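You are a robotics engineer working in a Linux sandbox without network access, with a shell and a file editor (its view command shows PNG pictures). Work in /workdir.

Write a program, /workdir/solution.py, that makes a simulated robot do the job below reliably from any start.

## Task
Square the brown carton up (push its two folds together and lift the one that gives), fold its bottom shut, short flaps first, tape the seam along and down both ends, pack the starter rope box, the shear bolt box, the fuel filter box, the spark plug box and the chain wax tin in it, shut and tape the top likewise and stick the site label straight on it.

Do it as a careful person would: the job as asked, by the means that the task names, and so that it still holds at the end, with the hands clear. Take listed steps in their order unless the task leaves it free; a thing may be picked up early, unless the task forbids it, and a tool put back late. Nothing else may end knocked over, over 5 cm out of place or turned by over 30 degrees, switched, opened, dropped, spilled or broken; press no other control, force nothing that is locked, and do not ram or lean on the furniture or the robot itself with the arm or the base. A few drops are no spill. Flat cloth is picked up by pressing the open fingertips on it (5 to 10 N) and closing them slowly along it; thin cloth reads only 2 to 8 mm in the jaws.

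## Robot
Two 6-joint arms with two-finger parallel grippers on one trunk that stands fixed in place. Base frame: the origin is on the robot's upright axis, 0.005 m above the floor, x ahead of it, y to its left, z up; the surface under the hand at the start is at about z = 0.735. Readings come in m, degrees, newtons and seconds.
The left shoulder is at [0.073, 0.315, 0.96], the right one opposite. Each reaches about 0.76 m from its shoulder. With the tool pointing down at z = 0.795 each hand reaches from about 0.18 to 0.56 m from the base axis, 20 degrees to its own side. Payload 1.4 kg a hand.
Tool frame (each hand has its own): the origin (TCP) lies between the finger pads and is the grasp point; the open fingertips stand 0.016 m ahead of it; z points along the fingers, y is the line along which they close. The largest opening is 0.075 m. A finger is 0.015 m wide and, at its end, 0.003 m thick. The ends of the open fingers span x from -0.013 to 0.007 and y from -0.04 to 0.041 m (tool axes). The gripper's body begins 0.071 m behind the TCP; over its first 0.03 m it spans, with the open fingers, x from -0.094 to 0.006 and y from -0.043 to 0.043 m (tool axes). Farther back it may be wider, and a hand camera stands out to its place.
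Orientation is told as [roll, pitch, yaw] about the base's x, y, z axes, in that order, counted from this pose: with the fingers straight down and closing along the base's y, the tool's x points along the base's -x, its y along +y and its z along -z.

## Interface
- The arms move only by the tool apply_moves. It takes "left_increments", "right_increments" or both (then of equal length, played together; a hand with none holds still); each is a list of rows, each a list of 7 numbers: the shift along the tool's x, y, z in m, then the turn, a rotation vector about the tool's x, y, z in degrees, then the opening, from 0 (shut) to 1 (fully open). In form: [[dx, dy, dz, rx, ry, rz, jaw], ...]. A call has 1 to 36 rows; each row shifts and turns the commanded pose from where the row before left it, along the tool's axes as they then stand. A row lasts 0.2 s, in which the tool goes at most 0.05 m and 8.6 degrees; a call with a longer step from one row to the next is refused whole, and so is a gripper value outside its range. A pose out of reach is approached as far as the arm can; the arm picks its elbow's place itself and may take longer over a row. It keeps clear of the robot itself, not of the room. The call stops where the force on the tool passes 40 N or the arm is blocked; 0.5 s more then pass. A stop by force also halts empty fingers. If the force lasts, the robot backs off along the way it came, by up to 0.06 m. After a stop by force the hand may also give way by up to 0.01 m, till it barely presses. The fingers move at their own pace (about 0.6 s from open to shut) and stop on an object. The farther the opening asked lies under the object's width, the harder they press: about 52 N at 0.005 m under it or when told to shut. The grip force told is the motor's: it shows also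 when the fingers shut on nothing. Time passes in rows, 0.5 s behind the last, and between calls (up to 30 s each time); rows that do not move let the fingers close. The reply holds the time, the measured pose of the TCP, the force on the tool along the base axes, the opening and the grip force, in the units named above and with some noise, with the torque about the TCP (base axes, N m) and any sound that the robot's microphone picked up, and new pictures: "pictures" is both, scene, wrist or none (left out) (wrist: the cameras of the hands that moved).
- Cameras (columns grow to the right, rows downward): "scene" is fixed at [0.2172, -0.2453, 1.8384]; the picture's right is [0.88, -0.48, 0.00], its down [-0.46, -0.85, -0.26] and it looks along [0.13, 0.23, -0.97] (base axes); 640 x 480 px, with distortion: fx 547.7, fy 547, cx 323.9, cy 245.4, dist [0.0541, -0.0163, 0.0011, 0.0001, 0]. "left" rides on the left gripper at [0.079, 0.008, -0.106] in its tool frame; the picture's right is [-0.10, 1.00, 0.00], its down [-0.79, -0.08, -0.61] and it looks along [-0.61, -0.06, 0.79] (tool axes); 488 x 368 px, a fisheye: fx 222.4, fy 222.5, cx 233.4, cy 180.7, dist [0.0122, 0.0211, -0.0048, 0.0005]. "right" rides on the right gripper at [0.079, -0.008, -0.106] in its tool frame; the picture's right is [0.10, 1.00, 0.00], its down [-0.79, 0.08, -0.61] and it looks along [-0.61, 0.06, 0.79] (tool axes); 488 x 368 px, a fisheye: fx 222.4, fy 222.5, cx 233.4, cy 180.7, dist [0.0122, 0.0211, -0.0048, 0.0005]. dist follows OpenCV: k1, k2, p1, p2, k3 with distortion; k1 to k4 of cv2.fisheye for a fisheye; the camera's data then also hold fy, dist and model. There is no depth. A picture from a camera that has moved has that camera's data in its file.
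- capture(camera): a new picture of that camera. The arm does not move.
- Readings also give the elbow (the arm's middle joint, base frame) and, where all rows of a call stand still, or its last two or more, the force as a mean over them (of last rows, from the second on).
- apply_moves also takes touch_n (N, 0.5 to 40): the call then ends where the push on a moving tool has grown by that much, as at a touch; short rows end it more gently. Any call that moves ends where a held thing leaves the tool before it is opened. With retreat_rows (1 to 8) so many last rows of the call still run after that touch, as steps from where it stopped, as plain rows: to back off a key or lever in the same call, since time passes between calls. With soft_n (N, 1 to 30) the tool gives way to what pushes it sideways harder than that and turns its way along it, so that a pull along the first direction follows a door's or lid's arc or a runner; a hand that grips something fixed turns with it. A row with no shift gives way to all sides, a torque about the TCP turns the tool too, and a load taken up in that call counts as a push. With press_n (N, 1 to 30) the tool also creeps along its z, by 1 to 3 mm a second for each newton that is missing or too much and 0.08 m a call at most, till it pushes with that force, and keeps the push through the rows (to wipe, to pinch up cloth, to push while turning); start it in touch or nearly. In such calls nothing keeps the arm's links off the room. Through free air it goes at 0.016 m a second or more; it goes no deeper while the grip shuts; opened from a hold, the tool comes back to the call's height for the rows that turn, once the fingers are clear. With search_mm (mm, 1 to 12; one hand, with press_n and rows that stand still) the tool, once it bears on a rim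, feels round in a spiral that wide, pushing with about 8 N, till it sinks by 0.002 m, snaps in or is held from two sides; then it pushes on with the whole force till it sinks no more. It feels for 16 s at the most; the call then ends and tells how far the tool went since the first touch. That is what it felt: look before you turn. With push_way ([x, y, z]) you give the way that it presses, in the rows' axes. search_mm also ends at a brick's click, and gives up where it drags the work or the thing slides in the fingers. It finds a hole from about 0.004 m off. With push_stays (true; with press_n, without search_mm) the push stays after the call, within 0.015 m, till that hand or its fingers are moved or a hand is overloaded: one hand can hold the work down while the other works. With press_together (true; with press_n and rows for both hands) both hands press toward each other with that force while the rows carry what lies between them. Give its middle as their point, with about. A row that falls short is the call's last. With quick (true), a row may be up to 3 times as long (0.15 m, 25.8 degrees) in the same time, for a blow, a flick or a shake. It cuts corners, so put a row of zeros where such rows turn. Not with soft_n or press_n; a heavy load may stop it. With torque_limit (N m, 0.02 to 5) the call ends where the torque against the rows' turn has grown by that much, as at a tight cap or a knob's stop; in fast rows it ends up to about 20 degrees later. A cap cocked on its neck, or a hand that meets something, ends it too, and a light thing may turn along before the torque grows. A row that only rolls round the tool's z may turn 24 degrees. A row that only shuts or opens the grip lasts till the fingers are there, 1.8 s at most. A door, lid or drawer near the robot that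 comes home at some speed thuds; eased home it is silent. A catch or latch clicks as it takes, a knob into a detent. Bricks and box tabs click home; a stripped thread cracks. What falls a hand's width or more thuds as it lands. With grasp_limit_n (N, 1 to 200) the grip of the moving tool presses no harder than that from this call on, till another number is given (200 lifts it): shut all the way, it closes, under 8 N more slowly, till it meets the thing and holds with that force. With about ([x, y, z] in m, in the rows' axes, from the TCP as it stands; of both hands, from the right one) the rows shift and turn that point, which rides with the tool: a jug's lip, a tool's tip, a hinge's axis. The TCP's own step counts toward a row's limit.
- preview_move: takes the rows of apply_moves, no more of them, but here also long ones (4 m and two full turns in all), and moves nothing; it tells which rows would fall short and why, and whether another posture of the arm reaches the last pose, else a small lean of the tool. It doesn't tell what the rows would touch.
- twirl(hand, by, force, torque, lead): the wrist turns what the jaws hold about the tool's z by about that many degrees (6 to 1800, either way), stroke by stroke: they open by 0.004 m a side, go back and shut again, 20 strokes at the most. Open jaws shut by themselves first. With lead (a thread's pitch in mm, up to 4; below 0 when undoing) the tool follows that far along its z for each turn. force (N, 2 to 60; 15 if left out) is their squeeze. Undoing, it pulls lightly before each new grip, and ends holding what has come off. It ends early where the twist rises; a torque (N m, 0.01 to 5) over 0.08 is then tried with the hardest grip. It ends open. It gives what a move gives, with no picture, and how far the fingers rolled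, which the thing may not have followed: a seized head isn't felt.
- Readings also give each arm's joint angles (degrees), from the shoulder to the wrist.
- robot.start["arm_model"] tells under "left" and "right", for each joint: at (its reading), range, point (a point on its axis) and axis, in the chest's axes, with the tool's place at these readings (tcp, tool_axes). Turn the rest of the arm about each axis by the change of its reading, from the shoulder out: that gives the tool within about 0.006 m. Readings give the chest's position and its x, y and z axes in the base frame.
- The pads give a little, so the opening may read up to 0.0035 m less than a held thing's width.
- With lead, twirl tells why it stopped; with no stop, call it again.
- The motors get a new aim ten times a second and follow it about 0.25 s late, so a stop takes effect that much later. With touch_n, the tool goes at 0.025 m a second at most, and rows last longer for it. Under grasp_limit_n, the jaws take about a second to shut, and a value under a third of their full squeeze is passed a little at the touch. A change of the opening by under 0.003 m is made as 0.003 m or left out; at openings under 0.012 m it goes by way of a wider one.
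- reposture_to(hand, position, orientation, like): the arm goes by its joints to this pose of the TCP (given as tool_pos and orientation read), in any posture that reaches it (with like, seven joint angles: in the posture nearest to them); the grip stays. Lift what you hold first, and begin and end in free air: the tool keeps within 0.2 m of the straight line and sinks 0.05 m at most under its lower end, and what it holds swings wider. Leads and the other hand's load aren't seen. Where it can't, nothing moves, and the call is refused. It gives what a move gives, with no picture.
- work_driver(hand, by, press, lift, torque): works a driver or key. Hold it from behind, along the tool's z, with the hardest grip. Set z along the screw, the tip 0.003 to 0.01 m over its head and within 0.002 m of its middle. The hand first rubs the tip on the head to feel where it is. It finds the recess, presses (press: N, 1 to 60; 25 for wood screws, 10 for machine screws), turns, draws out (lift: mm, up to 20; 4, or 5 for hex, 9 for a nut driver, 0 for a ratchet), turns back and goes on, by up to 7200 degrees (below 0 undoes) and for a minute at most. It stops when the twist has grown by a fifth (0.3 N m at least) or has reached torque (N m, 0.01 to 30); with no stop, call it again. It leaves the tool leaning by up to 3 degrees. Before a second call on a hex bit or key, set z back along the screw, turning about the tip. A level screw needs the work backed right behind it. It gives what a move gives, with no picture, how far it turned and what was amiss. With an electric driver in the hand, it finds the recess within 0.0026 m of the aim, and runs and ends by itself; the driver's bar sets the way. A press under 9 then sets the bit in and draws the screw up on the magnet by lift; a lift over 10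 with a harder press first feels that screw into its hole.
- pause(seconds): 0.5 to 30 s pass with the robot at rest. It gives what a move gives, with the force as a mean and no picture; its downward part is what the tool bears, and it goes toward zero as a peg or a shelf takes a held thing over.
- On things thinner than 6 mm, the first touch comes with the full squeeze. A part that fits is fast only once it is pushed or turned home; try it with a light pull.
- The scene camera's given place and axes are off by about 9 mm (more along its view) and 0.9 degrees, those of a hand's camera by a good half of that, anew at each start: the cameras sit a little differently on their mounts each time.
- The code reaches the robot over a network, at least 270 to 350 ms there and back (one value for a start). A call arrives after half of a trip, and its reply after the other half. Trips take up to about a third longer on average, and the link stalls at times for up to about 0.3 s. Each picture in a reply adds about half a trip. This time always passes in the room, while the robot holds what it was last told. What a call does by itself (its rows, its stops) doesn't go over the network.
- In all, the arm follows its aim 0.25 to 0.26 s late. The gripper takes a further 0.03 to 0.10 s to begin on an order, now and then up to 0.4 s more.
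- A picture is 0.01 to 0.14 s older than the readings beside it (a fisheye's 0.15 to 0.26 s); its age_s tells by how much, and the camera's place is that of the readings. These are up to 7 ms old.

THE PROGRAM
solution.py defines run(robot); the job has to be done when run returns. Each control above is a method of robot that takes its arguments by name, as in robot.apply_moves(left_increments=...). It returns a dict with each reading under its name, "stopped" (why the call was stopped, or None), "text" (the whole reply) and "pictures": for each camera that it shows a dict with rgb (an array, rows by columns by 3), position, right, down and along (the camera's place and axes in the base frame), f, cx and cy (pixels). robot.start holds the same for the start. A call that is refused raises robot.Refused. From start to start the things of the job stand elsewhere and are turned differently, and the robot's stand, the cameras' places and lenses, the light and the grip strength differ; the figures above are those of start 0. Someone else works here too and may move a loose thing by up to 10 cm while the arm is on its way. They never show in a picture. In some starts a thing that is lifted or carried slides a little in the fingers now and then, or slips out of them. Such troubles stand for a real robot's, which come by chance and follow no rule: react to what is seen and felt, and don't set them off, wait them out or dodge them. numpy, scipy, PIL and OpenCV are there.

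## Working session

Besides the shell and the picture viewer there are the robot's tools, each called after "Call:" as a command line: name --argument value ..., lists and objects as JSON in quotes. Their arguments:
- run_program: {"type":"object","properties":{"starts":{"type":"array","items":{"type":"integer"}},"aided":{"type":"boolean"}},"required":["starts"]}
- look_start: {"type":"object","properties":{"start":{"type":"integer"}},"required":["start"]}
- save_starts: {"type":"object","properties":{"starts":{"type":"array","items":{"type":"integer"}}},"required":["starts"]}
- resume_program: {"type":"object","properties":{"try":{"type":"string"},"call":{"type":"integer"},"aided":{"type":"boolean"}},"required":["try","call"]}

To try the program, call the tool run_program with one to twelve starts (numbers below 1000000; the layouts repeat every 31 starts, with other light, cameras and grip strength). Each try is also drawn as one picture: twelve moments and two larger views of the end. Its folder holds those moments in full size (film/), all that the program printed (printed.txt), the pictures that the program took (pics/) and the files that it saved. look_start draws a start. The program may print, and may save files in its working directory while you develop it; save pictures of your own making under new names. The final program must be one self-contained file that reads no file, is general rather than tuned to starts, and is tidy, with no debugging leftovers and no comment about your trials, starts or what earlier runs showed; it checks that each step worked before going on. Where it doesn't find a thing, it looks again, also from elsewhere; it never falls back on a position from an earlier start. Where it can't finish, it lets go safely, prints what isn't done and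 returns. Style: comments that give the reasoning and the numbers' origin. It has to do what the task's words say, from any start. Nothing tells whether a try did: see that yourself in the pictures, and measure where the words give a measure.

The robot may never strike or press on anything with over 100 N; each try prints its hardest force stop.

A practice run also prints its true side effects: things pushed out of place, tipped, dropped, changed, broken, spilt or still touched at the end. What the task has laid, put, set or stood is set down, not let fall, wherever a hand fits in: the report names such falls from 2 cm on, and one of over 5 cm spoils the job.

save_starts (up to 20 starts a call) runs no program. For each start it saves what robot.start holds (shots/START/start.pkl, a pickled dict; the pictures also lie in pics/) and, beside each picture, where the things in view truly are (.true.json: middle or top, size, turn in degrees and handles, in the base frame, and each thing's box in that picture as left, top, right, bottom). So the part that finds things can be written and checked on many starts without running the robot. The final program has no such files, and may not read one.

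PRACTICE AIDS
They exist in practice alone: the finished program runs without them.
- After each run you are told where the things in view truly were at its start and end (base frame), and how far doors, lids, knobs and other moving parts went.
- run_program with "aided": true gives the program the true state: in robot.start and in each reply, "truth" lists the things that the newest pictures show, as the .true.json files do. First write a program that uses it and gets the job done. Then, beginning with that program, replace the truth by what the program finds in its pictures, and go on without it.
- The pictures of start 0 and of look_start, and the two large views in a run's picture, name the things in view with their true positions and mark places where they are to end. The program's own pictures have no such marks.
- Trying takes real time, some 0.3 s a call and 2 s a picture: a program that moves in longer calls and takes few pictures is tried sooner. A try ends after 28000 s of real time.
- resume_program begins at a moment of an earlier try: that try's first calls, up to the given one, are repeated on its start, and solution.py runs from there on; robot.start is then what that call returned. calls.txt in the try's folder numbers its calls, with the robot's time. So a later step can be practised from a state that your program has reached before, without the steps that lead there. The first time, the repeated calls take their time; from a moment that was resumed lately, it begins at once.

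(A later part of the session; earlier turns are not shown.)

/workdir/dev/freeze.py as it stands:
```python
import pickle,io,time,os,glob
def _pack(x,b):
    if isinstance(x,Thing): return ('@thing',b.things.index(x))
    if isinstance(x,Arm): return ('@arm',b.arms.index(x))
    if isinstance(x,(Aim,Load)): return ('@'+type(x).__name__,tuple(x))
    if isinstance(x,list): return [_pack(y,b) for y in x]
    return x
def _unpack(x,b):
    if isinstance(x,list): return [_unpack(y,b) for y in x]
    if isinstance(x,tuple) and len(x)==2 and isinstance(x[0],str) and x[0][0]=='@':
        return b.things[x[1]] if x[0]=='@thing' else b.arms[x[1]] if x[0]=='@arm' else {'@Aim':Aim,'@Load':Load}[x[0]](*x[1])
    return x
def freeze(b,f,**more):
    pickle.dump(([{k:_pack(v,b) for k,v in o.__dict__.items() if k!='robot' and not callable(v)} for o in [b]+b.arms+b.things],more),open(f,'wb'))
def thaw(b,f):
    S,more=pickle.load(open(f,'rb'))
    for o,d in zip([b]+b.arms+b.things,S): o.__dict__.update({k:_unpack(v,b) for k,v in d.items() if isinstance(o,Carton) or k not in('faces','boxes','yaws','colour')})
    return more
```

```bash
cd /workdir && cat src/i_squaring.py src/z_run.py; cat dev/mk.py; cat dev/hook.py 2>/dev/null; ls dev
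```

```text
# ---------------------------------------------------------------- squaring the carton up

# The carton lies on one long wall. Its left fold stays on the table; the right one rises. Shut
# fingertips don't slide on card or table, so they land first, push only then, and follow the card.
FLAT = LONG + SHORT + CARD
# A crease springs back to a good half of the angle to which it was bent.
SET = 0.62


def left_fold(carton):
    """A frame on the table under the lying carton's left fold, x to the right and y away."""
    return carton.pose @ shift(-(LONG + SHORT * cos(carton.corner)) / 2)


def fingertip(frame, point, pitch, lean, force=NO_FORCE):
    return Aim(frame @ hand(point, 90, pitch, lean), 0, frame[:3, :3] @ force)


def pitch_in(frame, aim):
    _, forward, up = frame[:3, :3].T @ aim.pose[:3, 2]
    return np.degrees(np.arctan2(forward, -up))


def off(aim, way):
    """An aim moved out of touch."""
    return Aim(shift(*way) @ aim.pose, aim.gap, at=aim.at)


def on_short_wall(arm, corner, up, out):
    """A point so far up the short wall on an arm's side and out from its inner face."""
    return apply(shift(LONG * (arm.side < 0), 0, CARD) @ turn(Y, -corner), [up, 0, out * arm.side])


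def squeezing(frame, arm, pitch, corner, force, rigid=False):
    """The left fingertip as a stop, pressed on the table so that it can't slip, and the right one
    against its fold, as high as that is with the corner so far open; or, with the carton still
    rigid, at the same height further out."""
    fold = on_short_wall(arm, corner, SHORT + 0.002, CARD) - 0.006 * X
    if arm.side > 0:
        return fingertip(frame, [-0.01, 0, 0.004], pitch, -42, force * np.array([0.35, 0, -0.5]))
    if rigid:
        fold[0] = np.sqrt(FLAT ** 2 - fold[2] ** 2) - 0.008
    return fingertip(frame, fold + 0.003 * X, pitch, -min(corner / 4, 10), -force * unit(fold))


def squeezing_paths(frame, arm):
    for pitch in (20, 10, 30, 40):
        start = squeezing(frame, arm, pitch, 2, 0)
        beside = 0.018 * frame[:3, 0] * (arm.side < 0)
        last = squeezing(frame, arm, pitch, 25, 0)
        yield abs(pitch - 20) / 1e4, [off(start, beside + 0.08 * Z), off(start, beside), start,
                                      squeezing(frame, arm, pitch, 70, 0), last, off(last, beside),
                                      off(last, beside + 0.07 * Z)]


def folding(frame, arm, pitch, corner, force, furthest=None):
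    """The left fingertip low on its wall and the right fingers over the top edge of theirs. The
    tube is moved to the right as it goes over, so that all of it stays above where it lay."""
    frame = frame @ shift(np.interp(furthest or corner, [55, 115], [0, 0.09]))
    push = force * unit(np.array([LONG + SHORT * cos(corner), 0, SHORT * sin(corner)]))
    if arm.side > 0:
        return fingertip(frame, on_short_wall(arm, corner, 0.018, 0.007), pitch,
                         np.interp(corner, [70, 120], [-42, -60]), push * X)
    tip = (on_short_wall(arm, corner, SHORT + 0.002, CARD)
           + apply(turn(Y, min(-10, 100 - corner)), [0.0055, 0, -0.016]))
    return fingertip(frame, tip, pitch, np.interp(corner, [60, 115], [-10, -20]), -push)


def folding_paths(frame, arm, corner, furthest):
    for first, last in itertools.product((20, 10, 30, 40), (20, 35, 45, 55)):
        def at(angle, force, held=None):
            return folding(frame, arm, np.interp(angle, [40, 130], [first, last]), angle, force, held)
        beside = -0.014 * arm.side * frame[:3, 0]
        start, end = at(corner, 0), at(min(SET * furthest - 8, 80), 0, furthest)
        yield (abs(first - 20) + abs(last - 20)) / 1e4, [
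            off(start, beside + 0.07 * Z), off(start, beside), start,
            *(at(angle, 3) for angle in np.linspace(corner, furthest, 9)),
            *(at(angle, 0, furthest) for angle in np.linspace(furthest, 90, 4)),
            end, off(end, 2 * beside), off(end, 3 * beside + 0.05 * Z)]


def sliding_paths(start, end, arm):
    """A fingertip grips the card about three times as well as the table does."""
    for pitch, out in itertools.product((20, 30, 40), (0.15, 0.11)):
        def on(frame, height, force):
            return fingertip(frame, [-out * arm.side, -0.03, 0.013 + height], pitch, 0, force)
        drag = 1.2 * unit(change_of(start, end)[:3]) - 2 * Z
        yield (pitch - 20) / 1e4 + (0.15 - out) / 50, [
            on(start, 0.09, NO_FORCE), on(start, 0, NO_FORCE), on(start, 0, -2 * Z), on(end, 0, drag),
            on(end, 0, NO_FORCE), on(end, 0.07, NO_FORCE)]


def squaring_options(pose, arm):
    frame = pose @ shift(-(LONG + SHORT) / 2)
    return squeezing_paths(frame, arm), folding_paths(frame, arm, 35, 145)


def place_to_square_up(bench):
    """Where the flat carton should lie for both hands to have room at its folds."""
    carton, blocks = bench.carton, bench.fixtures()
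    rim = balls_on([block(*carton.boxes[0])])

    def room_at(pose):
        # The near flaps may hang over the table's edge, but not the walls.
        spare = min(distance_to(blocks, moved(pose, rim)), bench.on_table(moved(pose, rim)).min() + 0.06)
        for arm in bench.arms:
            for options in squaring_options(pose, arm):
                if spare > 0:
                    spare = min(spare, best_room(arm, options, blocks) - 0.003)
        return spare

    changes = itertools.product((0, -0.02, 0.02, -0.04, 0.04), (0, -0.025, -0.05, -0.075, -0.1), (0, -8, 8))
    return choose([(np.hypot(x, y) / 50 + abs(yaw) / 8000 + 0.004 * bool(x or y or yaw),
                    carton.pose @ placed(x, y, 0, yaw)) for x, y, yaw in changes], room_at,
                  "square the carton up")


def make_room(bench):
    """Put aside what lies round the carton, and slide it clear of the feeder and the gun."""
    carton = bench.carton
    for _ in range(4):
        pose = place_to_square_up(bench)
        keep_out = [block(-FLAT / 2, FLAT / 2, -0.3, 0.17, -1, 1, each) for each in (carton.pose, pose)]
        for arm in bench.arms:
            for options in squaring_options(pose, arm):
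                for aim in choose_path(arm, options, bench.fixtures(), "square the carton up")[:6]:
                    keep_out += blocks_at(arm, aim)
        make_way(bench, keep_out)
        if np.allclose(pose, carton.pose):
            return
        bench.move(bench.both_reach_for(lambda arm: sliding_paths(carton.pose, pose, arm),
                                        "slide the carton"), speed=0.06)
        carton.pose = pose
        bench.find(carton, bench.look())


def break_open(bench):
    """Push the folds together and lift the right one. The card first comes up as one stiff
    plate, and gives at some 20 N."""
    carton, arms = bench.carton, bench.arms
    paths = bench.both_reach_for(lambda arm: squeezing_paths(left_fold(carton), arm), "open the carton")
    frame = left_fold(carton)

    def squeeze(*stages):
        bench.move({arm: [squeezing(frame, arm, pitch_in(frame, paths[arm][0]), *stage) for stage in stages]
                    for arm in arms}, speed=0.05)
        return norm(bench.left.tip - bench.right.tip)

    bench.move({arm: paths[arm][:3] for arm in arms}, speed=0.07)
    flat = squeeze((2, 7), (36, 9, True))
    DBG('raised', 2)
    gave = any(squeeze((36, force, True)) < flat - 0.009 for force in range(13, 35, 3))
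    LOG('gave', gave, norm(bench.right.aim.force))
    DBG('open', 2)
    if gave:
        squeeze((40, 6), (55, 4), (70, 3))
        DBG('70')
        squeeze((55, 1), (40, 0))
    else:
        squeeze((36, 9, True), (2, 7), (2, 0))
    bench.move({arm: paths[arm][-3:] if gave else paths[arm][1::-1] for arm in arms}, speed=0.07)
    carton.corner = SET * 60 if gave else 2
    carton.pose = frame @ shift((LONG + SHORT * cos(carton.corner)) / 2)
    bench.find(carton, bench.look())
    if carton.corner < 20:
        raise Failed("the carton did not open")


def square_up(bench):
    """Bend the tube so far past square that it springs back to square."""
    carton, furthest = bench.carton, 90 / SET - 3
    for _ in range(3):
        paths = bench.both_reach_for(lambda arm: folding_paths(
            left_fold(carton) @ shift(-np.interp(carton.corner, [55, 115], [0, 0.09])), arm, carton.corner, furthest), "square the carton up")
        frame = left_fold(carton) @ shift(0.09 - np.interp(carton.corner, [55, 115], [0, 0.09]))
        for a, b in ((0, 4), (4, 8), (8, 12), (12, 99)):
            bench.move({arm: path[a:b] for arm, path in paths.items()}, speed=0.06)
            DBG(b)
        carton.corner, carton.pose = 90, frame @ shift(LONG / 2)
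        carton.reshape()
        bench.find(carton)
        if carton.corner > 81:
            return
        furthest += 5
    raise Failed("the carton does not stay square")


# ---------------------------------------------------------------- the job

STEPS = [("look round", Bench.survey),
         ("make room", make_room),
         ("open the carton", break_open),
         ("square the carton up", square_up)]


def run(robot):
    bench = Bench(robot)
    for name, step in STEPS:
        step(bench)
# mk.py [from=RUN_startS:STEP] [stop=K] [dbg=N] [x=extra.py]  -> solution.py (dev build)
import sys,glob,pickle
A=dict(a.split('=') for a in sys.argv[1:]);C={k:int(v) for k,v in A.items() if k in('stop','dbg')}
if 'cams' in A: C['cams']=A['cams']
if 'from' in A:
    r,k=A['from'].split(':');r,s=r.split('_');d=glob.glob('/workdir/runs/%03d_start%s'%(int(r),s))[0];C['src']=d+'/state%02d.pkl'%int(k);C['first']=int(A.get('first',k))
    print('resume',d.split('/')[-1],pickle.load(open(C['src'],'rb'))[1]['n'])
s=''.join(open(f).read() for f in sorted(glob.glob('/workdir/src/*.py')))+'\nCFG=%r\n'%C+open('/workdir/dev/freeze.py').read()+open('/workdir/dev/hook.py').read()+(open(A['x']).read() if 'x' in A else '')
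compile(s,'solution.py','exec');open('/workdir/solution.py','w').write(s)

# ======== dev hook
np.set_printoptions(precision=3,suppress=True,linewidth=220)
class G: n=0;t=0;b=None;f=None;truth={};seen={};views=[]
def LOG(*a):
    if G.f is None: G.f=open('log.txt','w')
    print(*['%.4g'%x if isinstance(x,float) else x for x in a],file=G.f,flush=True)
def TRUE():
    S=G.seen
    return ' '.join('%s=%d'%(''.join(w[0] for w in n.split()),t['now']) for n,t in sorted(S.items()) if 'now' in t and abs(t['now'])>.6)+(' in=%s %s'%(S['inside']['top'],S['inside']['yaw']) if 'inside' in S else '')
def STATE(b,arms=None):
    return ' '.join('|%s e%s %.0fd F%s g%d'%(a.name[0],((apply(a.pose,a.aim.at)-apply(a.aim.pose,a.aim.at))*1e3).round().astype(int),norm(change_of(a.pose,a.aim.pose)[3:]),a.felt.round().astype(int),a.gap*1e3) for a in arms or b.arms)
def DBG(tag,level=1):
    b=G.b
    if level<=CFG.get('dbg',1):
        r=_call(b,'apply_moves',**{a.name+'_increments':[[0]*6+[float(a.aim.gap/OPENING)]] for a in b.arms},pictures=CFG.get('cams','both'))
        for a in b.arms:
            if a.name in r['pictures']: View(r['pictures'][a.name],a,b.arms)
    LOG('  >',tag,'#%d t=%.0f'%(G.n,G.t),STATE(b),TRUE())
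_call0=Rig.call
def _call(s,control,**k):
    G.n+=1
    r=_call0(s,control,**k);G.t=r['t']
    G.seen={t['name'].replace('brown carton ',''):t for t in r.get('truth',[])};G.truth.update(G.seen)
    odd={a:v for a,v in r.items() if not a.startswith(('left_','right_','chest','left joints','right joints','stopped ')) and a not in('t','text','truth','pictures','stops so far') and v}
    if 'scene' in (r.get('pictures') or {}): os.makedirs('views',exist_ok=True);pickle.dump(dict(r['pictures']['scene']),open('views/%03d_scene.pkl'%G.n,'wb'))
    if odd: LOG('  !! #%d'%G.n,odd,STATE(s))
    return r
Rig.call=_call
_vinit=View.__init__
def _vi(s,*a):
    _vinit(s,*a);s.n=G.n;os.makedirs('views',exist_ok=True)
    pickle.dump(dict(s.__dict__,arm=s.arm.name,states={a.name:x for a,x in s.states.items()}),open('views/%03d_%s.pkl'%(G.n,s.arm.name),'wb'))
View.__init__=_vi
_acc=Thing.accept
def _ac(s,f):
    old=s.pose;r=_acc(s,f)
    if G.n>18 or not r: LOG('  fit #%d'%G.n,s.name,'' if r else 'NO',f.values[:2],np.round(f.values[2:]).astype(int),'m%.2f %d'%(f.match,f.shown),'' if old is None else 'd%s'%np.round(np.r_[(f.values[:2]-old[:2,3])*1e3,wrap(f.values[2]-yaw_of(old))]).astype(int),TRUE() if s.name=='carton' else '')
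    return r
Thing.accept=_ac
_finit=Failed.__init__
def _fi(s,*a): _finit(s,*a);LOG('  FAILED #%d'%G.n,*a)
Failed.__init__=_fi
def run(robot):
    import traceback
    first=0;src=CFG.get('src')
    if src:
        class R0: start=pickle.load(open('/workdir/shots/0/start.pkl','rb'))
        b=Bench(R0);b.robot=robot;m=thaw(b,src);G.n=m['n'];first=CFG['first'];G.truth=m.get('truth',{})
    else: b=Bench(robot)
    G.b=b
    try:
        for k,(name,step) in enumerate(STEPS):
            if k<first: continue
            freeze(b,'state%02d.pkl'%k,n=G.n,truth=G.truth)
            if k>=CFG.get('stop',99): break
            LOG('== %d %s #%d t=%.0f'%(k,name,G.n,G.t));step(b)
        else: freeze(b,'state%02d.pkl'%(k+1),n=G.n,truth=G.truth)
        if 'extra' in globals(): extra(b);freeze(b,'state99.pkl',n=G.n,truth=G.truth)
        LOG('== END #%d t=%.0f'%(G.n,G.t))
    except Exception as e:
        LOG(traceback.format_exc() if not isinstance(e,Failed) else ' <- '.join('%s:%d'%(x.name,x.lineno) for x in traceback.extract_tb(e.__traceback__)[::-1]));freeze(b,'fail.pkl',n=G.n,truth=G.truth);print('FAIL',e)
        CFG['dbg']=9;DBG('fail')
b.sh
benches
cal
cam.py
dry.py
e1.py
e10.py
e11.py
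e12.py
e13.py
e14.py
e15.py
e16.py
e17.py
e18.py
e19.py
e2.py
e20.py
e21.py
e22.py
e23.py
e24.py
e3.py
e4.py
e5.py
e6.py
e7.py
e8.py
e9.py
env.py
freeze.py
hook.py
kfit.py
last.sh
lay.py
lg.sh
lib0.py
lib1.py
lp.sh
mk.py
mont.py
sm.py
sub.py
tr.py
vw.py
x_survey.py
```

```bash
cd /workdir; cat dev/env.py dev/dry.py dev/vw.py dev/freeze.py dev/sub.py; cat dev/lg.sh dev/last.sh
```

```text
# exec'd by offline scripts: loads src + helpers
import sys,glob,pickle,time,os,json
sys.path.insert(0,'/workdir/dev')
for _f in sorted(glob.glob('/workdir/src/*.py')): exec(compile(open(_f).read(),_f,'exec'))
from tr import truth,start
from mont import mont
np.set_printoptions(precision=3,suppress=True,linewidth=200)
def load_survey(s,cal=True):
    d=glob.glob('/workdir/runs/042_start%d'%s)[0];st,A=pickle.load(open(d+'/survey.pkl','rb'));arms={}
    for n,a in A.items():
        arms[n]=Arm(n,start(s));arms[n].__dict__.update({k:x for k,x in a.items() if k!='shoulder'})
    views=[]
    for x in st:
        v=View.__new__(View);v.__dict__.update(x);v.arm=arms[x['arm']];v.states={arms[n]:q for n,q in x['states'].items()};views.append(v)
    arms=list(arms.values())
    if cal:
        for a,(z,m,sh,cl) in zip(arms,pickle.load(open(d+'/cal.pkl','rb'))): a.zero_error=z;a.mount=m;a.shoulder=shift(*sh-.74*Z);a.cloud=cl-.74*Z
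    for v in views: v.place()
    for a in arms: a.grey=balance([v for v in views if v.arm is a])
    return views,arms,d
def drawpoly(im,v,P,col,k=1,closed=True):
    P=np.asarray(P,float);Q=np.vstack([np.linspace(a,b,8) for a,b in zip(P,np.roll(P,-1,0))]);uv=v.pixels(apply(inv(v.pose),Q))
    cv2.polylines(im,[np.int32(((uv+.5)*k-.5)*16)],True,col,1,cv2.LINE_AA,4)
def big(v,k): return cv2.resize(v.rgb[...,::-1],None,fx=k,fy=k,interpolation=cv2.INTER_CUBIC)

def outline(im,v,faces,col=(255,0,255)):
    cv2.drawContours(im,cv2.findContours(silhouette(v,faces),cv2.RETR_LIST,cv2.CHAIN_APPROX_NONE)[0],-1,col,1)
class FakeRobot:
    class Refused(Exception): pass
    def __init__(s,n): s.start=start(n)
def replay_survey(s):
    views,arms,d=load_survey(s,False);b=Bench(FakeRobot(s));b.left,b.right=b.arms=arms;it=iter(views)
    for v in views:v.maps={}
    b.swing=lambda *a,**k:None;b.look=lambda *a:[next(it),next(it)]
    b.survey();del b.swing,b.look;return b,views
def fake_bench(s):
    f='/workdir/dev/benches/%d.pkl'%s
    if os.path.exists(f):
        b=Bench(FakeRobot(s));thaw(b,f);return b
    b=Bench(FakeRobot(s));T=truth(s);z0=[t for t in T.values() if 'box' in t['name']][0]['foot_top_z'][0]
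    for a in b.arms: a.shoulder=Chain(a.side,z0).shoulder;a.aim=Aim(a.links(SURVEY[-1])[-1],0);a.gap=0
    I=T['brown carton inside'];b.carton.pose=placed(*I['top'][:2],0,I['yaw'])@shift(.075,.045)
    for t in b.things[2:]:
        n=[k for k in T if k.endswith(t.name)]
        if n: t.pose=placed(*T[n[0]]['centre'][:2],t.height,T[n[0]]['yaw']+90*(t is b.label))
    return b
exec(open('/workdir/dev/freeze.py').read())
def LOG(*a): pass
def DBG(*a): pass
def dry(b,verbose=False):
    "make a bench run without a robot: moves succeed at once, things are where expected"
    b.rows=0
    def call(control,**k):
        b.rows+=max([len(v) for n,v in k.items() if n.endswith('increments')]+[0])+4
        for a in b.arms:
            q=a.joints_for(a.aim.pose)[0];a.read_joints=q-a.zero_error-a.strain(q,a.aim)[1]
            if a.aim.gap>0 or not a.load.blocks: a.gap=a.aim.gap
            if 'grasp_limit_n' in k and a.name+'_increments' in k:
                t=min([t for t in b.things if t.pose is not None],key=lambda t:distance_to(t.blocks(),np.r_[a.tip,0][None]));a.gap=t.size[1] if isinstance(t,Good) else .022 if t is b.gun else .003
        return {'stopped':None,'heard':'rip snap'}
    b.call=call;b.look=lambda *a:[None]
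    for t in b.things: t.refit=lambda *a,**k:True
    return b
def load_views(run,*ns,state=None):
    d=glob.glob('/workdir/runs/%03d_start%s'%tuple(map(int,run.split('_'))))[0];b=Bench(FakeRobot(0));thaw(b,d+'/'+state+'.pkl' if state else sorted(glob.glob(d+'/state*.pkl'))[-1]);arms={a.name:a for a in b.arms};out=[]
    for n in ns:
        for f in sorted(glob.glob(d+'/views/%03d_*.pkl'%n)):
            x=pickle.load(open(f,'rb'));v=View.__new__(View);v.__dict__.update(x);v.arm=arms[x['arm']];v.states={arms[k]:q for k,q in x['states'].items()};v.place();out.append(v)
    return b,out
def topview(b,extra=(),k=330):
    im=np.full((int(.95*k),int(1.6*k),3),40,np.uint8)
    def px(P): P=np.asarray(P);return np.int32(np.c_[(.85-P[:,1])*k,(.95-P[:,0])*k])
    def hull(bl): return cv2.convexHull(px(apply(bl[0],np.array(list(itertools.product((-1,1),repeat=3)))*bl[1])))
    if b.table is not None: cv2.fillPoly(im,[px(apply(b.table,TABLE_TOP[0]))],(110,110,110))
    C=dict(white=(230,230,230),card=(100,150,190),gun=(60,60,220),blue=(255,80,0),red=(0,0,255),green=(0,200,0),yellow=(0,230,230),orange=(0,130,255))
    for t in b.things:
        for bl in t.blocks(): cv2.fillPoly(im,[hull(bl)],C[t.colour])
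    for bl in list(extra)+CHEST: cv2.polylines(im,[hull(bl)],True,(255,0,255),1)
    return im
# kinematic dry run of an experiment: python3 dev/dry.py START
import sys,os;sys.path.insert(0,'/workdir/dev')
from tr import *
os.makedirs('/tmp/dry',exist_ok=True);os.chdir('/tmp/dry')
G={};exec(open('/workdir/solution.py').read(),G);np=G['np'];Rot=G['Rot'];s=int(sys.argv[1])
class Fake:
    def __init__(f):
        f.start=start(s);f.start['truth']=list(truth(s).values());f.P={h:[np.array(f.start[h+'_tool_pos']),G['rpy2R'](f.start[h+'_orientation'])] for h in('left','right')}
    def apply_moves(f,**k):
        r=dict(f.start);r['stopped']=None
        for h,P in f.P.items():
            for w in k.get(h+'_increments',[]): P[0]=P[0]+P[1]@w[:3];P[1]=P[1]@Rot.from_rotvec(w[3:6],degrees=True).as_matrix()
            r[h+'_tool_pos']=P[0];r[h+'_orientation']=Rot.from_matrix(P[1]@G['DOWN']).as_euler('xyz',degrees=True);r[h+'_mean force']=[0,0,0]
        return r
    pause=capture=reposture_to=apply_moves
G['run'](Fake());print(''.join(l for l in open('log.txt') if '!!' in l) or 'dry ok')
# vw.py RUN_start first last [cams=lrs] [size] [zoom]: pictures by call number (l,r wrist; s scene)
import sys;exec(open('/workdir/dev/env.py').read());import cam
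a=sys.argv;ims=[];lab=[];cams=a[4] if len(a)>4 else 'lr';S=int(a[5]) if len(a)>5 else 380;zoom=float(a[6]) if len(a)>6 else 1
for run in a[1].split(','):
  d=glob.glob('/workdir/runs/%03d_start%s'%tuple(map(int,run.split('_'))))[0];fs=sorted(glob.glob(d+'/views/*.pkl'));last=int(fs[-1].split('/')[-1][:3])
  ns=[int(x) for x in a[2].split(',')] if ',' in a[2] else range(int(a[2])%(last+1),int(a[3])%(last+1)+1)
  b=Bench(FakeRobot(0));thaw(b,sorted(glob.glob(d+'/state*.pkl'))[-1]);P=np.r_[(b.carton.pose[:2,3] if b.carton.pose is not None else [.42,0]),.82]
  for f in fs:
    n,c=os.path.basename(f)[:-4].split('_')
    if int(n) not in ns or c[0] not in cams: continue
    x=pickle.load(open(f,'rb'));im=np.ascontiguousarray(x['rgb'][...,::-1])
    if c=='scene':
        R=np.array([x['right'],x['down'],x['along']]);pr=lambda P:(lambda p:p[:2]/p[2]*x['f']+[x['cx'],x['cy']])(R@(P-x['position']));w=.33/zoom
        im=cv2.warpAffine(im,cv2.getAffineTransform(np.float32([pr(P),pr(P-w*Y),pr(P+w*X)]),np.float32([[S/2,S*.375],[S,S*.375],[S/2,-S*.125]])),(S,int(S*.75)),flags=cv2.INTER_CUBIC)
    else:
        im=cv2.getRectSubPix(im,(int(488/zoom),int(368/zoom)),(243.5-20*(zoom>1),183.5-20*(zoom>1)));im=cv2.resize(im[::-1,::-1],(S,int(S*.75)),interpolation=cv2.INTER_AREA if S*zoom<488 else cv2.INTER_CUBIC)
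    ims.append(im);lab.append(n+c[0])
mont(ims,min(len(ims),max(1,1560//S)//len(cams)*len(cams)),1,'/workdir/v/a.png',lab)
import pickle,io,time,os,glob
def _pack(x,b):
    if isinstance(x,Thing): return ('@thing',b.things.index(x))
    if isinstance(x,Arm): return ('@arm',b.arms.index(x))
    if isinstance(x,(Aim,Load)): return ('@'+type(x).__name__,tuple(x))
    if isinstance(x,list): return [_pack(y,b) for y in x]
    return x
def _unpack(x,b):
    if isinstance(x,list): return [_unpack(y,b) for y in x]
    if isinstance(x,tuple) and len(x)==2 and isinstance(x[0],str) and x[0][0]=='@':
        return b.things[x[1]] if x[0]=='@thing' else b.arms[x[1]] if x[0]=='@arm' else {'@Aim':Aim,'@Load':Load}[x[0]](*x[1])
    return x
def freeze(b,f,**more):
    pickle.dump(([{k:_pack(v,b) for k,v in o.__dict__.items() if k!='robot' and not callable(v)} for o in [b]+b.arms+b.things],more),open(f,'wb'))
def thaw(b,f):
    S,more=pickle.load(open(f,'rb'))
    for o,d in zip([b]+b.arms+b.things,S): o.__dict__.update({k:_unpack(v,b) for k,v in d.items() if isinstance(o,Carton) or k not in('faces','boxes','yaws','colour')})
    return more
import glob
def sub(f,a,b,n=1):
    f=f if '/' in f or '.' in f else glob.glob('/workdir/src/%s_*.py'%f)[0]
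    s=open(f).read(); assert a in s,(f,a); assert n!=1 or s.count(a)==1,('many',f,a); open(f,'w').write(s.replace(a,b))
cat $(/workdir/dev/last.sh)/log.txt | sed -E 's/ p\[[^]]*\]//g; s/ g0.000//g; s/ [a-z][bt]f=0//g; s/\[ +/[/g; s/  +/ /g'
ls -d /workdir/runs/* | sort | tail -1
```

View /workdir/start0/pics/000_scene.png

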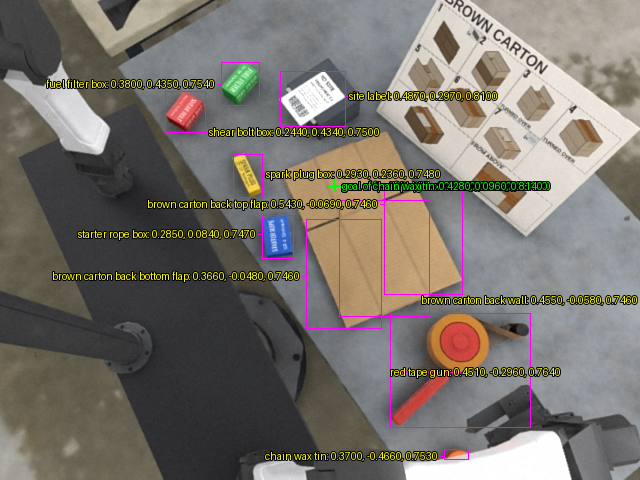

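```bash
cd /workdir && cat runs/045_start6/log.txt | cut -c1-230; cat dev/e7.py dev/e8.py dev/e9.py
```

```text
== 2 open the carton #38 t=0
  fit #40 carton  [ 0.332 -0.203] [-89   2   1   0   2   0] m0.94 984 d[-2  0  0] bw=178 lw=2 rw=2 in=[0.294, -0.128, 0.825] -89.0
  > raised #43 t=120 |l e[-3  2 -2] 0d F[-1  6  8] g0 |r e[-1  4 -1] 1d F[  0 -11   0] g0 bw=178 lw=2 rw=2 in=[0.296, -0.098, 0.847] -90.0
gave True 22
  > open #48 t=126 |l e[ 3  7 -2] 1d F[ 0 13 16] g0 |r e[-22  19 -12] 7d F[ -1 -20   8] g0 bw=148 lw=31 rw=31 in=[0.292, -0.11, 0.825] -94.0
  > 70 #50 t=132 |l e[ 2  6 -2] 2d F[-1  4  3] g0 |r e[-3  2 -1] 1d F[ 0 -4 -2] g0 bw=114 lw=66 rw=66
  fit #53 carton  [ 0.333 -0.186] [-90  23   0  -1   4   0] m0.86 1020 d[ 1  2 -1] bw=158 lw=22 rw=22 in=[0.297, -0.117, 0.825] -90.0
== 3 square the carton up #53 t=138
  fit #55 carton  [ 0.335 -0.185] [-90  22   0  -2   4   0] m0.94 981 d[2 1 0] bw=158 lw=22 rw=22 in=[0.297, -0.117, 0.825] -90.0
  > 4 #57 t=146 |l e[  2 -12  10] 3d F[-1  0 -2] g0 |r e[-5 13 -3] 3d F[ 0 -1  1] g0 bw=159 lw=21 rw=21 in=[0.299, -0.103, 0.825] -91.0
  > 8 #59 t=151 |l e[ 1 -9 10] 3d F[-2  2  2] g0 |r e[-2 13 -5] 3d F[-2  0 -2] g0 bw=159 lw=20 in=[0.3, -0.098, 0.825] -91.0
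  > 12 #61 t=156 |l e[  1 -10  12] 3d F[-2  0  1] g0 |r e[ 0 13 -5] 3d F[-1 -2  1] g0 bw=169 lw=10 in=[0.301, -0.125, 0.825] -91.0
  > 99 #63 t=163 |l e[-2  1 -2] 1d F[ 1 -2 -2] g0 |r e[0 1 1] 0d F[ 0  1 -1] g0 bw=172 lw=7 in=[0.301, -0.123, 0.825] -91.0
  fit #65 carton NO [ 0.34  -0.215] [-88  94   0  -2   4   0] m0.11 1603 d[ 5 -9  2] bw=172 lw=7 in=[0.301, -0.123, 0.825] -91.0
  fit #65 carton NO [ 0.339 -0.2  ] [-88  97  -4  -2   4   0] m0.15 1653 d[4 6 2] bw=172 lw=7 in=[0.301, -0.123, 0.825] -91.0
  FAILED #65 there is no room to look
choose:1002 <- viewpoint:1123 <- views_of:1130 <- find:1151 <- square_up:1506 <- run:1601
  > fail #66 t=170 |l e[-1  1 -1] 0d F[-2  2 -2] g0 |r e[-1  0  1] 1d F[ 1 -1  2] g0 bw=172 lw=7 in=[0.301, -0.123, 0.825] -91.0
def run(robot):
    b=Bot(robot); I=b.T['inside']; yaw=I['yaw']; z0=b.T['chain wax tin']['foot_top_z'][0]
    u=rot(Z,yaw)@X; v=np.cross(Z,u); A=np.array([*I['top'][:2],z0])+.045*v-.11*u; Rz=rot(Z,yaw+90)
    def L(uu,z,lean,f=0,dn=0): return push('left',tip(A+uu*u+z*Z,Rz@rot(X,-lean)@rot(Y,-20)@DOWN,0),f*u-dn*Z,(0,0,.016))
    def Rr(uu,z,lean,f=0): return push('right',tip(A+uu*u+z*Z,Rz@rot(X,lean)@rot(Y,-20)@DOWN,0),-f*unit(uu*u+z*Z),(0,0,.008))
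    def ang():
        w=[t['now'] for n,t in b.seen.items() if n.endswith('wall')][0]; return min(w,180-w)
    b.go(left=L(-.02,.1,45),right=Rr(.385,.1,0),tag='above')
    b.go(left=L(-.015,-.005,45),right=Rr(.385,-.008,0),tag='near',step=.015)
    b.go(left=L(0,0,45,6,3),right=Rr(.372,-.006,0,7),step=.012,turn=4,tag='sq')
    b.go(left=L(0,0,45,6,8),right=Rr(.36,.09,-8,9),step=.012,turn=4,tag='raise',pictures='scene')
    for f in (15,18,21,24,27,30):
        b.go(left=L(0,0,45,f*.6,f*.7),right=[Rr(.36,.09,-8,f)]*3,step=.006,turn=2,tag='f%d'%f,pictures='scene')
        if ang()>4: break
    for th in (60,80,95,105):
        b.go(left=L(0,0,52,3,8),right=Rr(.23+.15*cs(th),.15*sn(th)-.02,-12,3),step=.01,turn=3,tag='th%d'%th,pictures='scene')
def run(robot):
    b=Bot(robot); b.resume('018',12); yaw=-86; z0=.734
    u=rot(Z,yaw)@X; v=np.cross(Z,u); A=np.array([.472,.053,z0])+.045*v-.11*u; Rz=rot(Z,yaw+90)
    def L(uu,z,lean,f=0,dn=0): return push('left',tip(A+uu*u+z*Z,Rz@rot(X,-lean)@rot(Y,-20)@DOWN,0),f*u-dn*Z,(0,0,.016))
    def Rr(th,lean,f=0,dn=0,low=.02): return push('right',tip(A+(.225+.15*cs(th))*u+(.15*sn(th)-low)*Z,Rz@rot(X,lean)@rot(Y,-35)@DOWN,0),-f*u-dn*Z,(0,0,.008))
    for th in (95,80,65,50,40): b.go(right=Rr(th,-5),step=.005,turn=3,tag='rel%d'%th,pictures='scene')
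    b.go(left=L(0,0,58,3,5),right=[Rr(th,-12,2.5,1.5) for th in (60,80,100)],step=.008,turn=3,tag='again',pictures='scene')
    b.go(right=[Rr(th,-20,2.5,2,.015) for th in (110,120)],step=.008,turn=3,tag='120',pictures='scene')
    b.go(right=[Rr(th,-20,2.5,3,.015) for th in (130,)],step=.008,turn=3,tag='130',pictures='scene')
    for th in (110,95,80,65,50): b.go(right=Rr(th,-10),step=.005,turn=3,tag='rel%d'%th,pictures='scene')
def run(robot):
    b=Bot(robot); b.resume('019',25); yaw=-89; z0=.734
    u=rot(Z,yaw)@X; v=np.cross(Z,u); c=np.array([.466,.043,z0+.079])+.045*v+.005*u; Rz=rot(Z,yaw+90)
    def H(h,c,pitch,out=0,f=0,lean=45):
        s=SIDE[h]; return push(h,tip(c-s*(.116+out)*u,Rz@rot(Y,-pitch)@rot(X,-s*lean)@DOWN,0),s*f*u,(0,0,.016))
    def both(*a,**k): return {h:H(h,*a,**k) for h in SIDE}
    p,R,_=b.cmd['left']
    b.go(left=(p+.07*Z-.01*u,R,0))
    g=c-.025*v
    b.go(**both(g,60,.03),tag='beside',pictures='scene')
    b.go(**both(g,60,0,5),step=.008,tag='grip',pictures='scene')
    for pitch,x,z in ((50,.48,.11),(30,.47,.15),(10,.46,.18),(-5,.45,.19),(-18,.45,.185),(-18,.45,.145)):
        g=np.array([x,.02,z0+z]); b.go(**both(g,pitch,0,5),step=.012,turn=4,tag='p%d'%pitch,pictures='scene')
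    b.go(**both(g,-18,.03),step=.008,tag='free',pictures='scene')
    b.go(**both(g+.05*Z,0,.05),step=.02,tag='free',pictures='both')
    for n,t in b.seen.items(): 'wall' in n and log(t)
```

```bash
cd /workdir && cat dev/e10.py dev/e11.py dev/e12.py dev/e15.py; sed -n 1,40p dev/lib1.py | cut -c1-200
```

```text
def run(robot):
    b=Bot(robot); b.resume('020',36); yaw=-93; z0=.734
    u=rot(Z,yaw)@X; v=np.cross(Z,u); c=np.array([.452,.0225,z0+.174]); Rz=rot(Z,yaw+90)
    def H(h,d,z,pitch=20,f=0):
        s=SIDE[h]; return push(h,tip(c-s*(.11-d)*u+z*Z,Rz@rot(Z,-s*85)@rot(Y,-pitch)@DOWN,0,(.007,0,.016)),-f*Z,(0,0,.016))
    def both(*a,**k): return {h:H(h,*a,**k) for h in SIDE}
    b.go(**both(-.06,.08,30),tag='beside',pictures='scene')
    for d,z in ((0,.06),(.03,.05),(.045,.02),(.045,0),(.045,.04),(.03,.08),(.045,.0),(.04,-.025),(.045,.0),(.045,.06),(.045,0),(.035,-.05),(.045,-.02),(.045,.03),(.0,.13)):
        b.go(**both(d,z,25),step=.008,tag='d%.3f z%.3f'%(d,z),pictures='scene')
def run(robot):
    b=Bot(robot); b.resume('021',52); yaw=-93; z0=.734
    u=rot(Z,yaw)@X; v=np.cross(Z,u); c=np.array([.45,.023,z0+.174]); Rz=rot(Z,yaw+90)
    def H(h,a,r,pitch=20,f=0):
        s=SIDE[h]; i=s*u; e=sn(a)*i+cs(a)*Z; n=cs(a)*i-sn(a)*Z
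        return push(h,tip(c-.11*i+r*e-.004*n,Rz@rot(Z,-s*85)@rot(Y,-pitch)@DOWN,0,(.007,0,.016)),f*n,(0,0,.016))
    def both(*a,**k): return {h:H(h,*a,**k) for h in SIDE}
    b.go(**both(45,.075,25))
    for a,p,f in ((90,25,3),(120,22,4),(140,20,4),(155,15,5),(170,10,5),(130,20,0),(90,25,0),(50,25,0)):
        b.go(**both(a,.055,p,f),step=.008,tag='a%d'%a,pictures='scene')
    b.go(**both(-20,.11,30),pictures='scene')
    b.go(left=(np.array([.35,.33,1.02]),rot(Z,-30)@rot(Y,-30)@DOWN,0))
    def P(c,turn,z,j): R=rot(Z,turn); return tip(c+R@(-.077*v)+z*Z,R@rot(Z,87)@rot(Y,-15)@DOWN,j)
    b.go(right=[P(c,0,.1,.5),P(c,0,.045,.5)],step=.015); b.go(right=P(c,0,.045,0))
    c2=np.array([.485,-.06,c[2]])
    b.go(right=[P(c+(c2-c)*k,-70*k,.05,0) for k in (.2,.4,.6,.8,1)],step=.01,turn=4,pictures='scene')
    b.go(right=[P(c2,-70,.05,.5)]*4+[P(c2,-70,.11,.5)],pictures='scene')
    for n,t in b.seen.items(): 'wall' in n and log(t)
def run(robot):
    b=Bot(robot); b.resume('022',63); yaw=-93; z0=.734
    u=rot(Z,yaw)@X; v=np.cross(Z,u); c=np.array([.45,.023,z0+.174]); Rz=rot(Z,yaw+90)
    def P(c,turn,z,j): R=rot(Z,turn); return tip(c+R@(-.077*v+.02*u)+z*Z,R@rot(Z,87)@rot(Y,-35)@DOWN,j)
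    b.go(right=[P(c,0,.1,.5),P(c,0,.045,.5)],step=.015); b.go(right=P(c,0,.045,0))
    c2=np.array([.475,-.06,c[2]])
    b.go(right=[P(c+(c2-c)*k,-70*k,.05,0) for k in (.2,.4,.6,.8,1)],step=.01,turn=4,pictures='scene')
    b.go(right=[P(c2,-70,.05,.5)]*4+[P(c2,-70,.11,.5)],pictures='scene')
    b.go(right=(np.array([.38,-.27,1.04]),rot(Z,70)@rot(Y,-45)@DOWN,0),pictures='scene')
    for n,t in b.seen.items(): 'wall' in n and log(t)
def run(robot):
    b=Bot(robot); b.resume('023',68); z0=.734
    t=-rot(Z,18)@X; w=rot(Z,18)@Y; c=np.array([.4725,-.0515,z0+.1775])
    def H(h,d,z,pitch=45,fh=0,fv=0,along=0,j=0):
        s=SIDE[h]; i=-s*w
        return push(h,tip(c+along*t-d*i+z*Z,rot(Z,-s*70)@rot(Y,-pitch)@DOWN,j,(.0,0,.016)),fh*i-fv*Z,(0,0,.016))
    def both(*a,**k): return {h:H(h,*a,**k) for h in SIDE}
    def tips(): log('   tips',[((b.pose(h)[0]+.016*b.pose(h)[1][:,2]-c)@np.column_stack([t,w,Z])) for h in SIDE])
    for h in SIDE: b.jump(h,*b.cmd[h][:2])
    b.go(**both(.115,.06,40))
    for d,z,fh,fv in ((.085,.058,2,0),(.075,.058,5,0),(.065,.056,7,.5),(.052,.05,8,1.5),(.04,.04,7,3),(.03,.026,4,5),(.024,.006,1,8),(.022,-.004,0,10)):
        b.go(**both(d,z,40,fh,fv),step=.008,tag='d%.3f'%d,pictures='scene'); tips()
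import time, pickle
import numpy as np, cv2
from scipy.spatial.transform import Rotation as Rot
np.set_printoptions(precision=3,suppress=True,linewidth=200)
DOWN=np.diag([-1.,1.,-1.]); X,Y,Z=np.eye(3); SIDE={'left':1,'right':-1}
def rpy2R(o): return Rot.from_euler('xyz',o,degrees=True).as_matrix()@DOWN
def unit(v): v=np.asarray(v,float); return v/np.linalg.norm(v)
def rot(ax,deg): return Rot.from_rotvec(unit(ax)*np.radians(deg)).as_matrix()
def frame(z,x):
    z=unit(z); x=np.asarray(x,float); x=unit(x-z*(x@z)); return np.column_stack([x,np.cross(z,x),z])
def cs(d): return np.cos(np.radians(d))
def sn(d): return np.sin(np.radians(d))
def ik(h,p,R):
    w=np.asarray(p)-R@[.044,0,.1664]-[.06,.3*SIDE[h],.96]; phi=np.degrees(np.arctan2(w[1],w[0]))
    M=rot(Z,-phi)@R; th=np.degrees(np.arctan2(M[0,2],M[2,2]))%360; a=np.degrees(np.arcsin(-M[1,2])); b=np.degrees(np.arctan2(M[1,0],M[1,1]))
    r=np.hypot(w[0],w[1])-.02-.0738*sn(th); z=w[2]-.0738*cs(th); d=np.hypot(r,z)
    e=np.degrees(np.arccos(np.clip((d*d-.264**2-.2522**2)/(2*.264*.2522),-1,1)))
    q2=np.degrees(np.arctan2(r,z)-np.arctan2(.2522*sn(e),.264+.2522*cs(e))); q4=e+13.76; s=-SIDE[h]
    q=np.array([s*phi,q2,q4,th-q2-q4,90+s*a,s*b])
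    m=np.minimum(q-[-148,-88,2,-88,2,-118],[173,118,175,88,178,118]-q); m[2]=min(m[2],(.5162-d)*1000)
    return q,m.min()
def fk(h,q):
    s=-SIDE[h]; R=rot(Z,s*q[0]); o=np.array([.06,.3*SIDE[h],.96]); P=[o]; A=[s*Z]; p=o+R@[.02,0,0]; th=0
    for a,l in((q[1],.264),(q[2]-13.76,.2522),(q[3]+13.76,.0738)):
        P.append(p); A.append(R@Y); th+=a; p=p+R@[l*sn(th),0,l*cs(th)]
    R=R@rot(Y,th); P+=[p,p]; A.append(s*R@X); R=R@rot(X,s*(q[4]-90)); A.append(s*R@Z); R=R@rot(Z,s*q[5])
    return p+R@[.044,0,.1664],R,np.array(P),np.array(A)
KP=np.array([80,80,80,10,10,10.])
def push(h,pose,F,at=(0,0,.012),F2=(0,0,0),at2=(0,0,0)):
    p,R,j=pose; q,m=ik(h,p,R); _,_,P,A=fk(h,q); m<0 and log('  !!push',h,p,q.round(),round(m)); tau=np.einsum('ij,ij->i',A,np.cross(p+R@at-P,F)+np.cross(p+R@at2-P,F2))
    return (*fk(h,q+np.degrees(tau/KP))[:2],j)
DATA=[]
LOG=None
def log(*a):
    global LOG
    if LOG is None: LOG=open('log.txt','w')
    print(*a,file=LOG,flush=True)
class Bot:
    def __init__(s,robot):
        s.r=robot; s.last=robot.start; s.cmd={}; s.T={}; s.n=0
```

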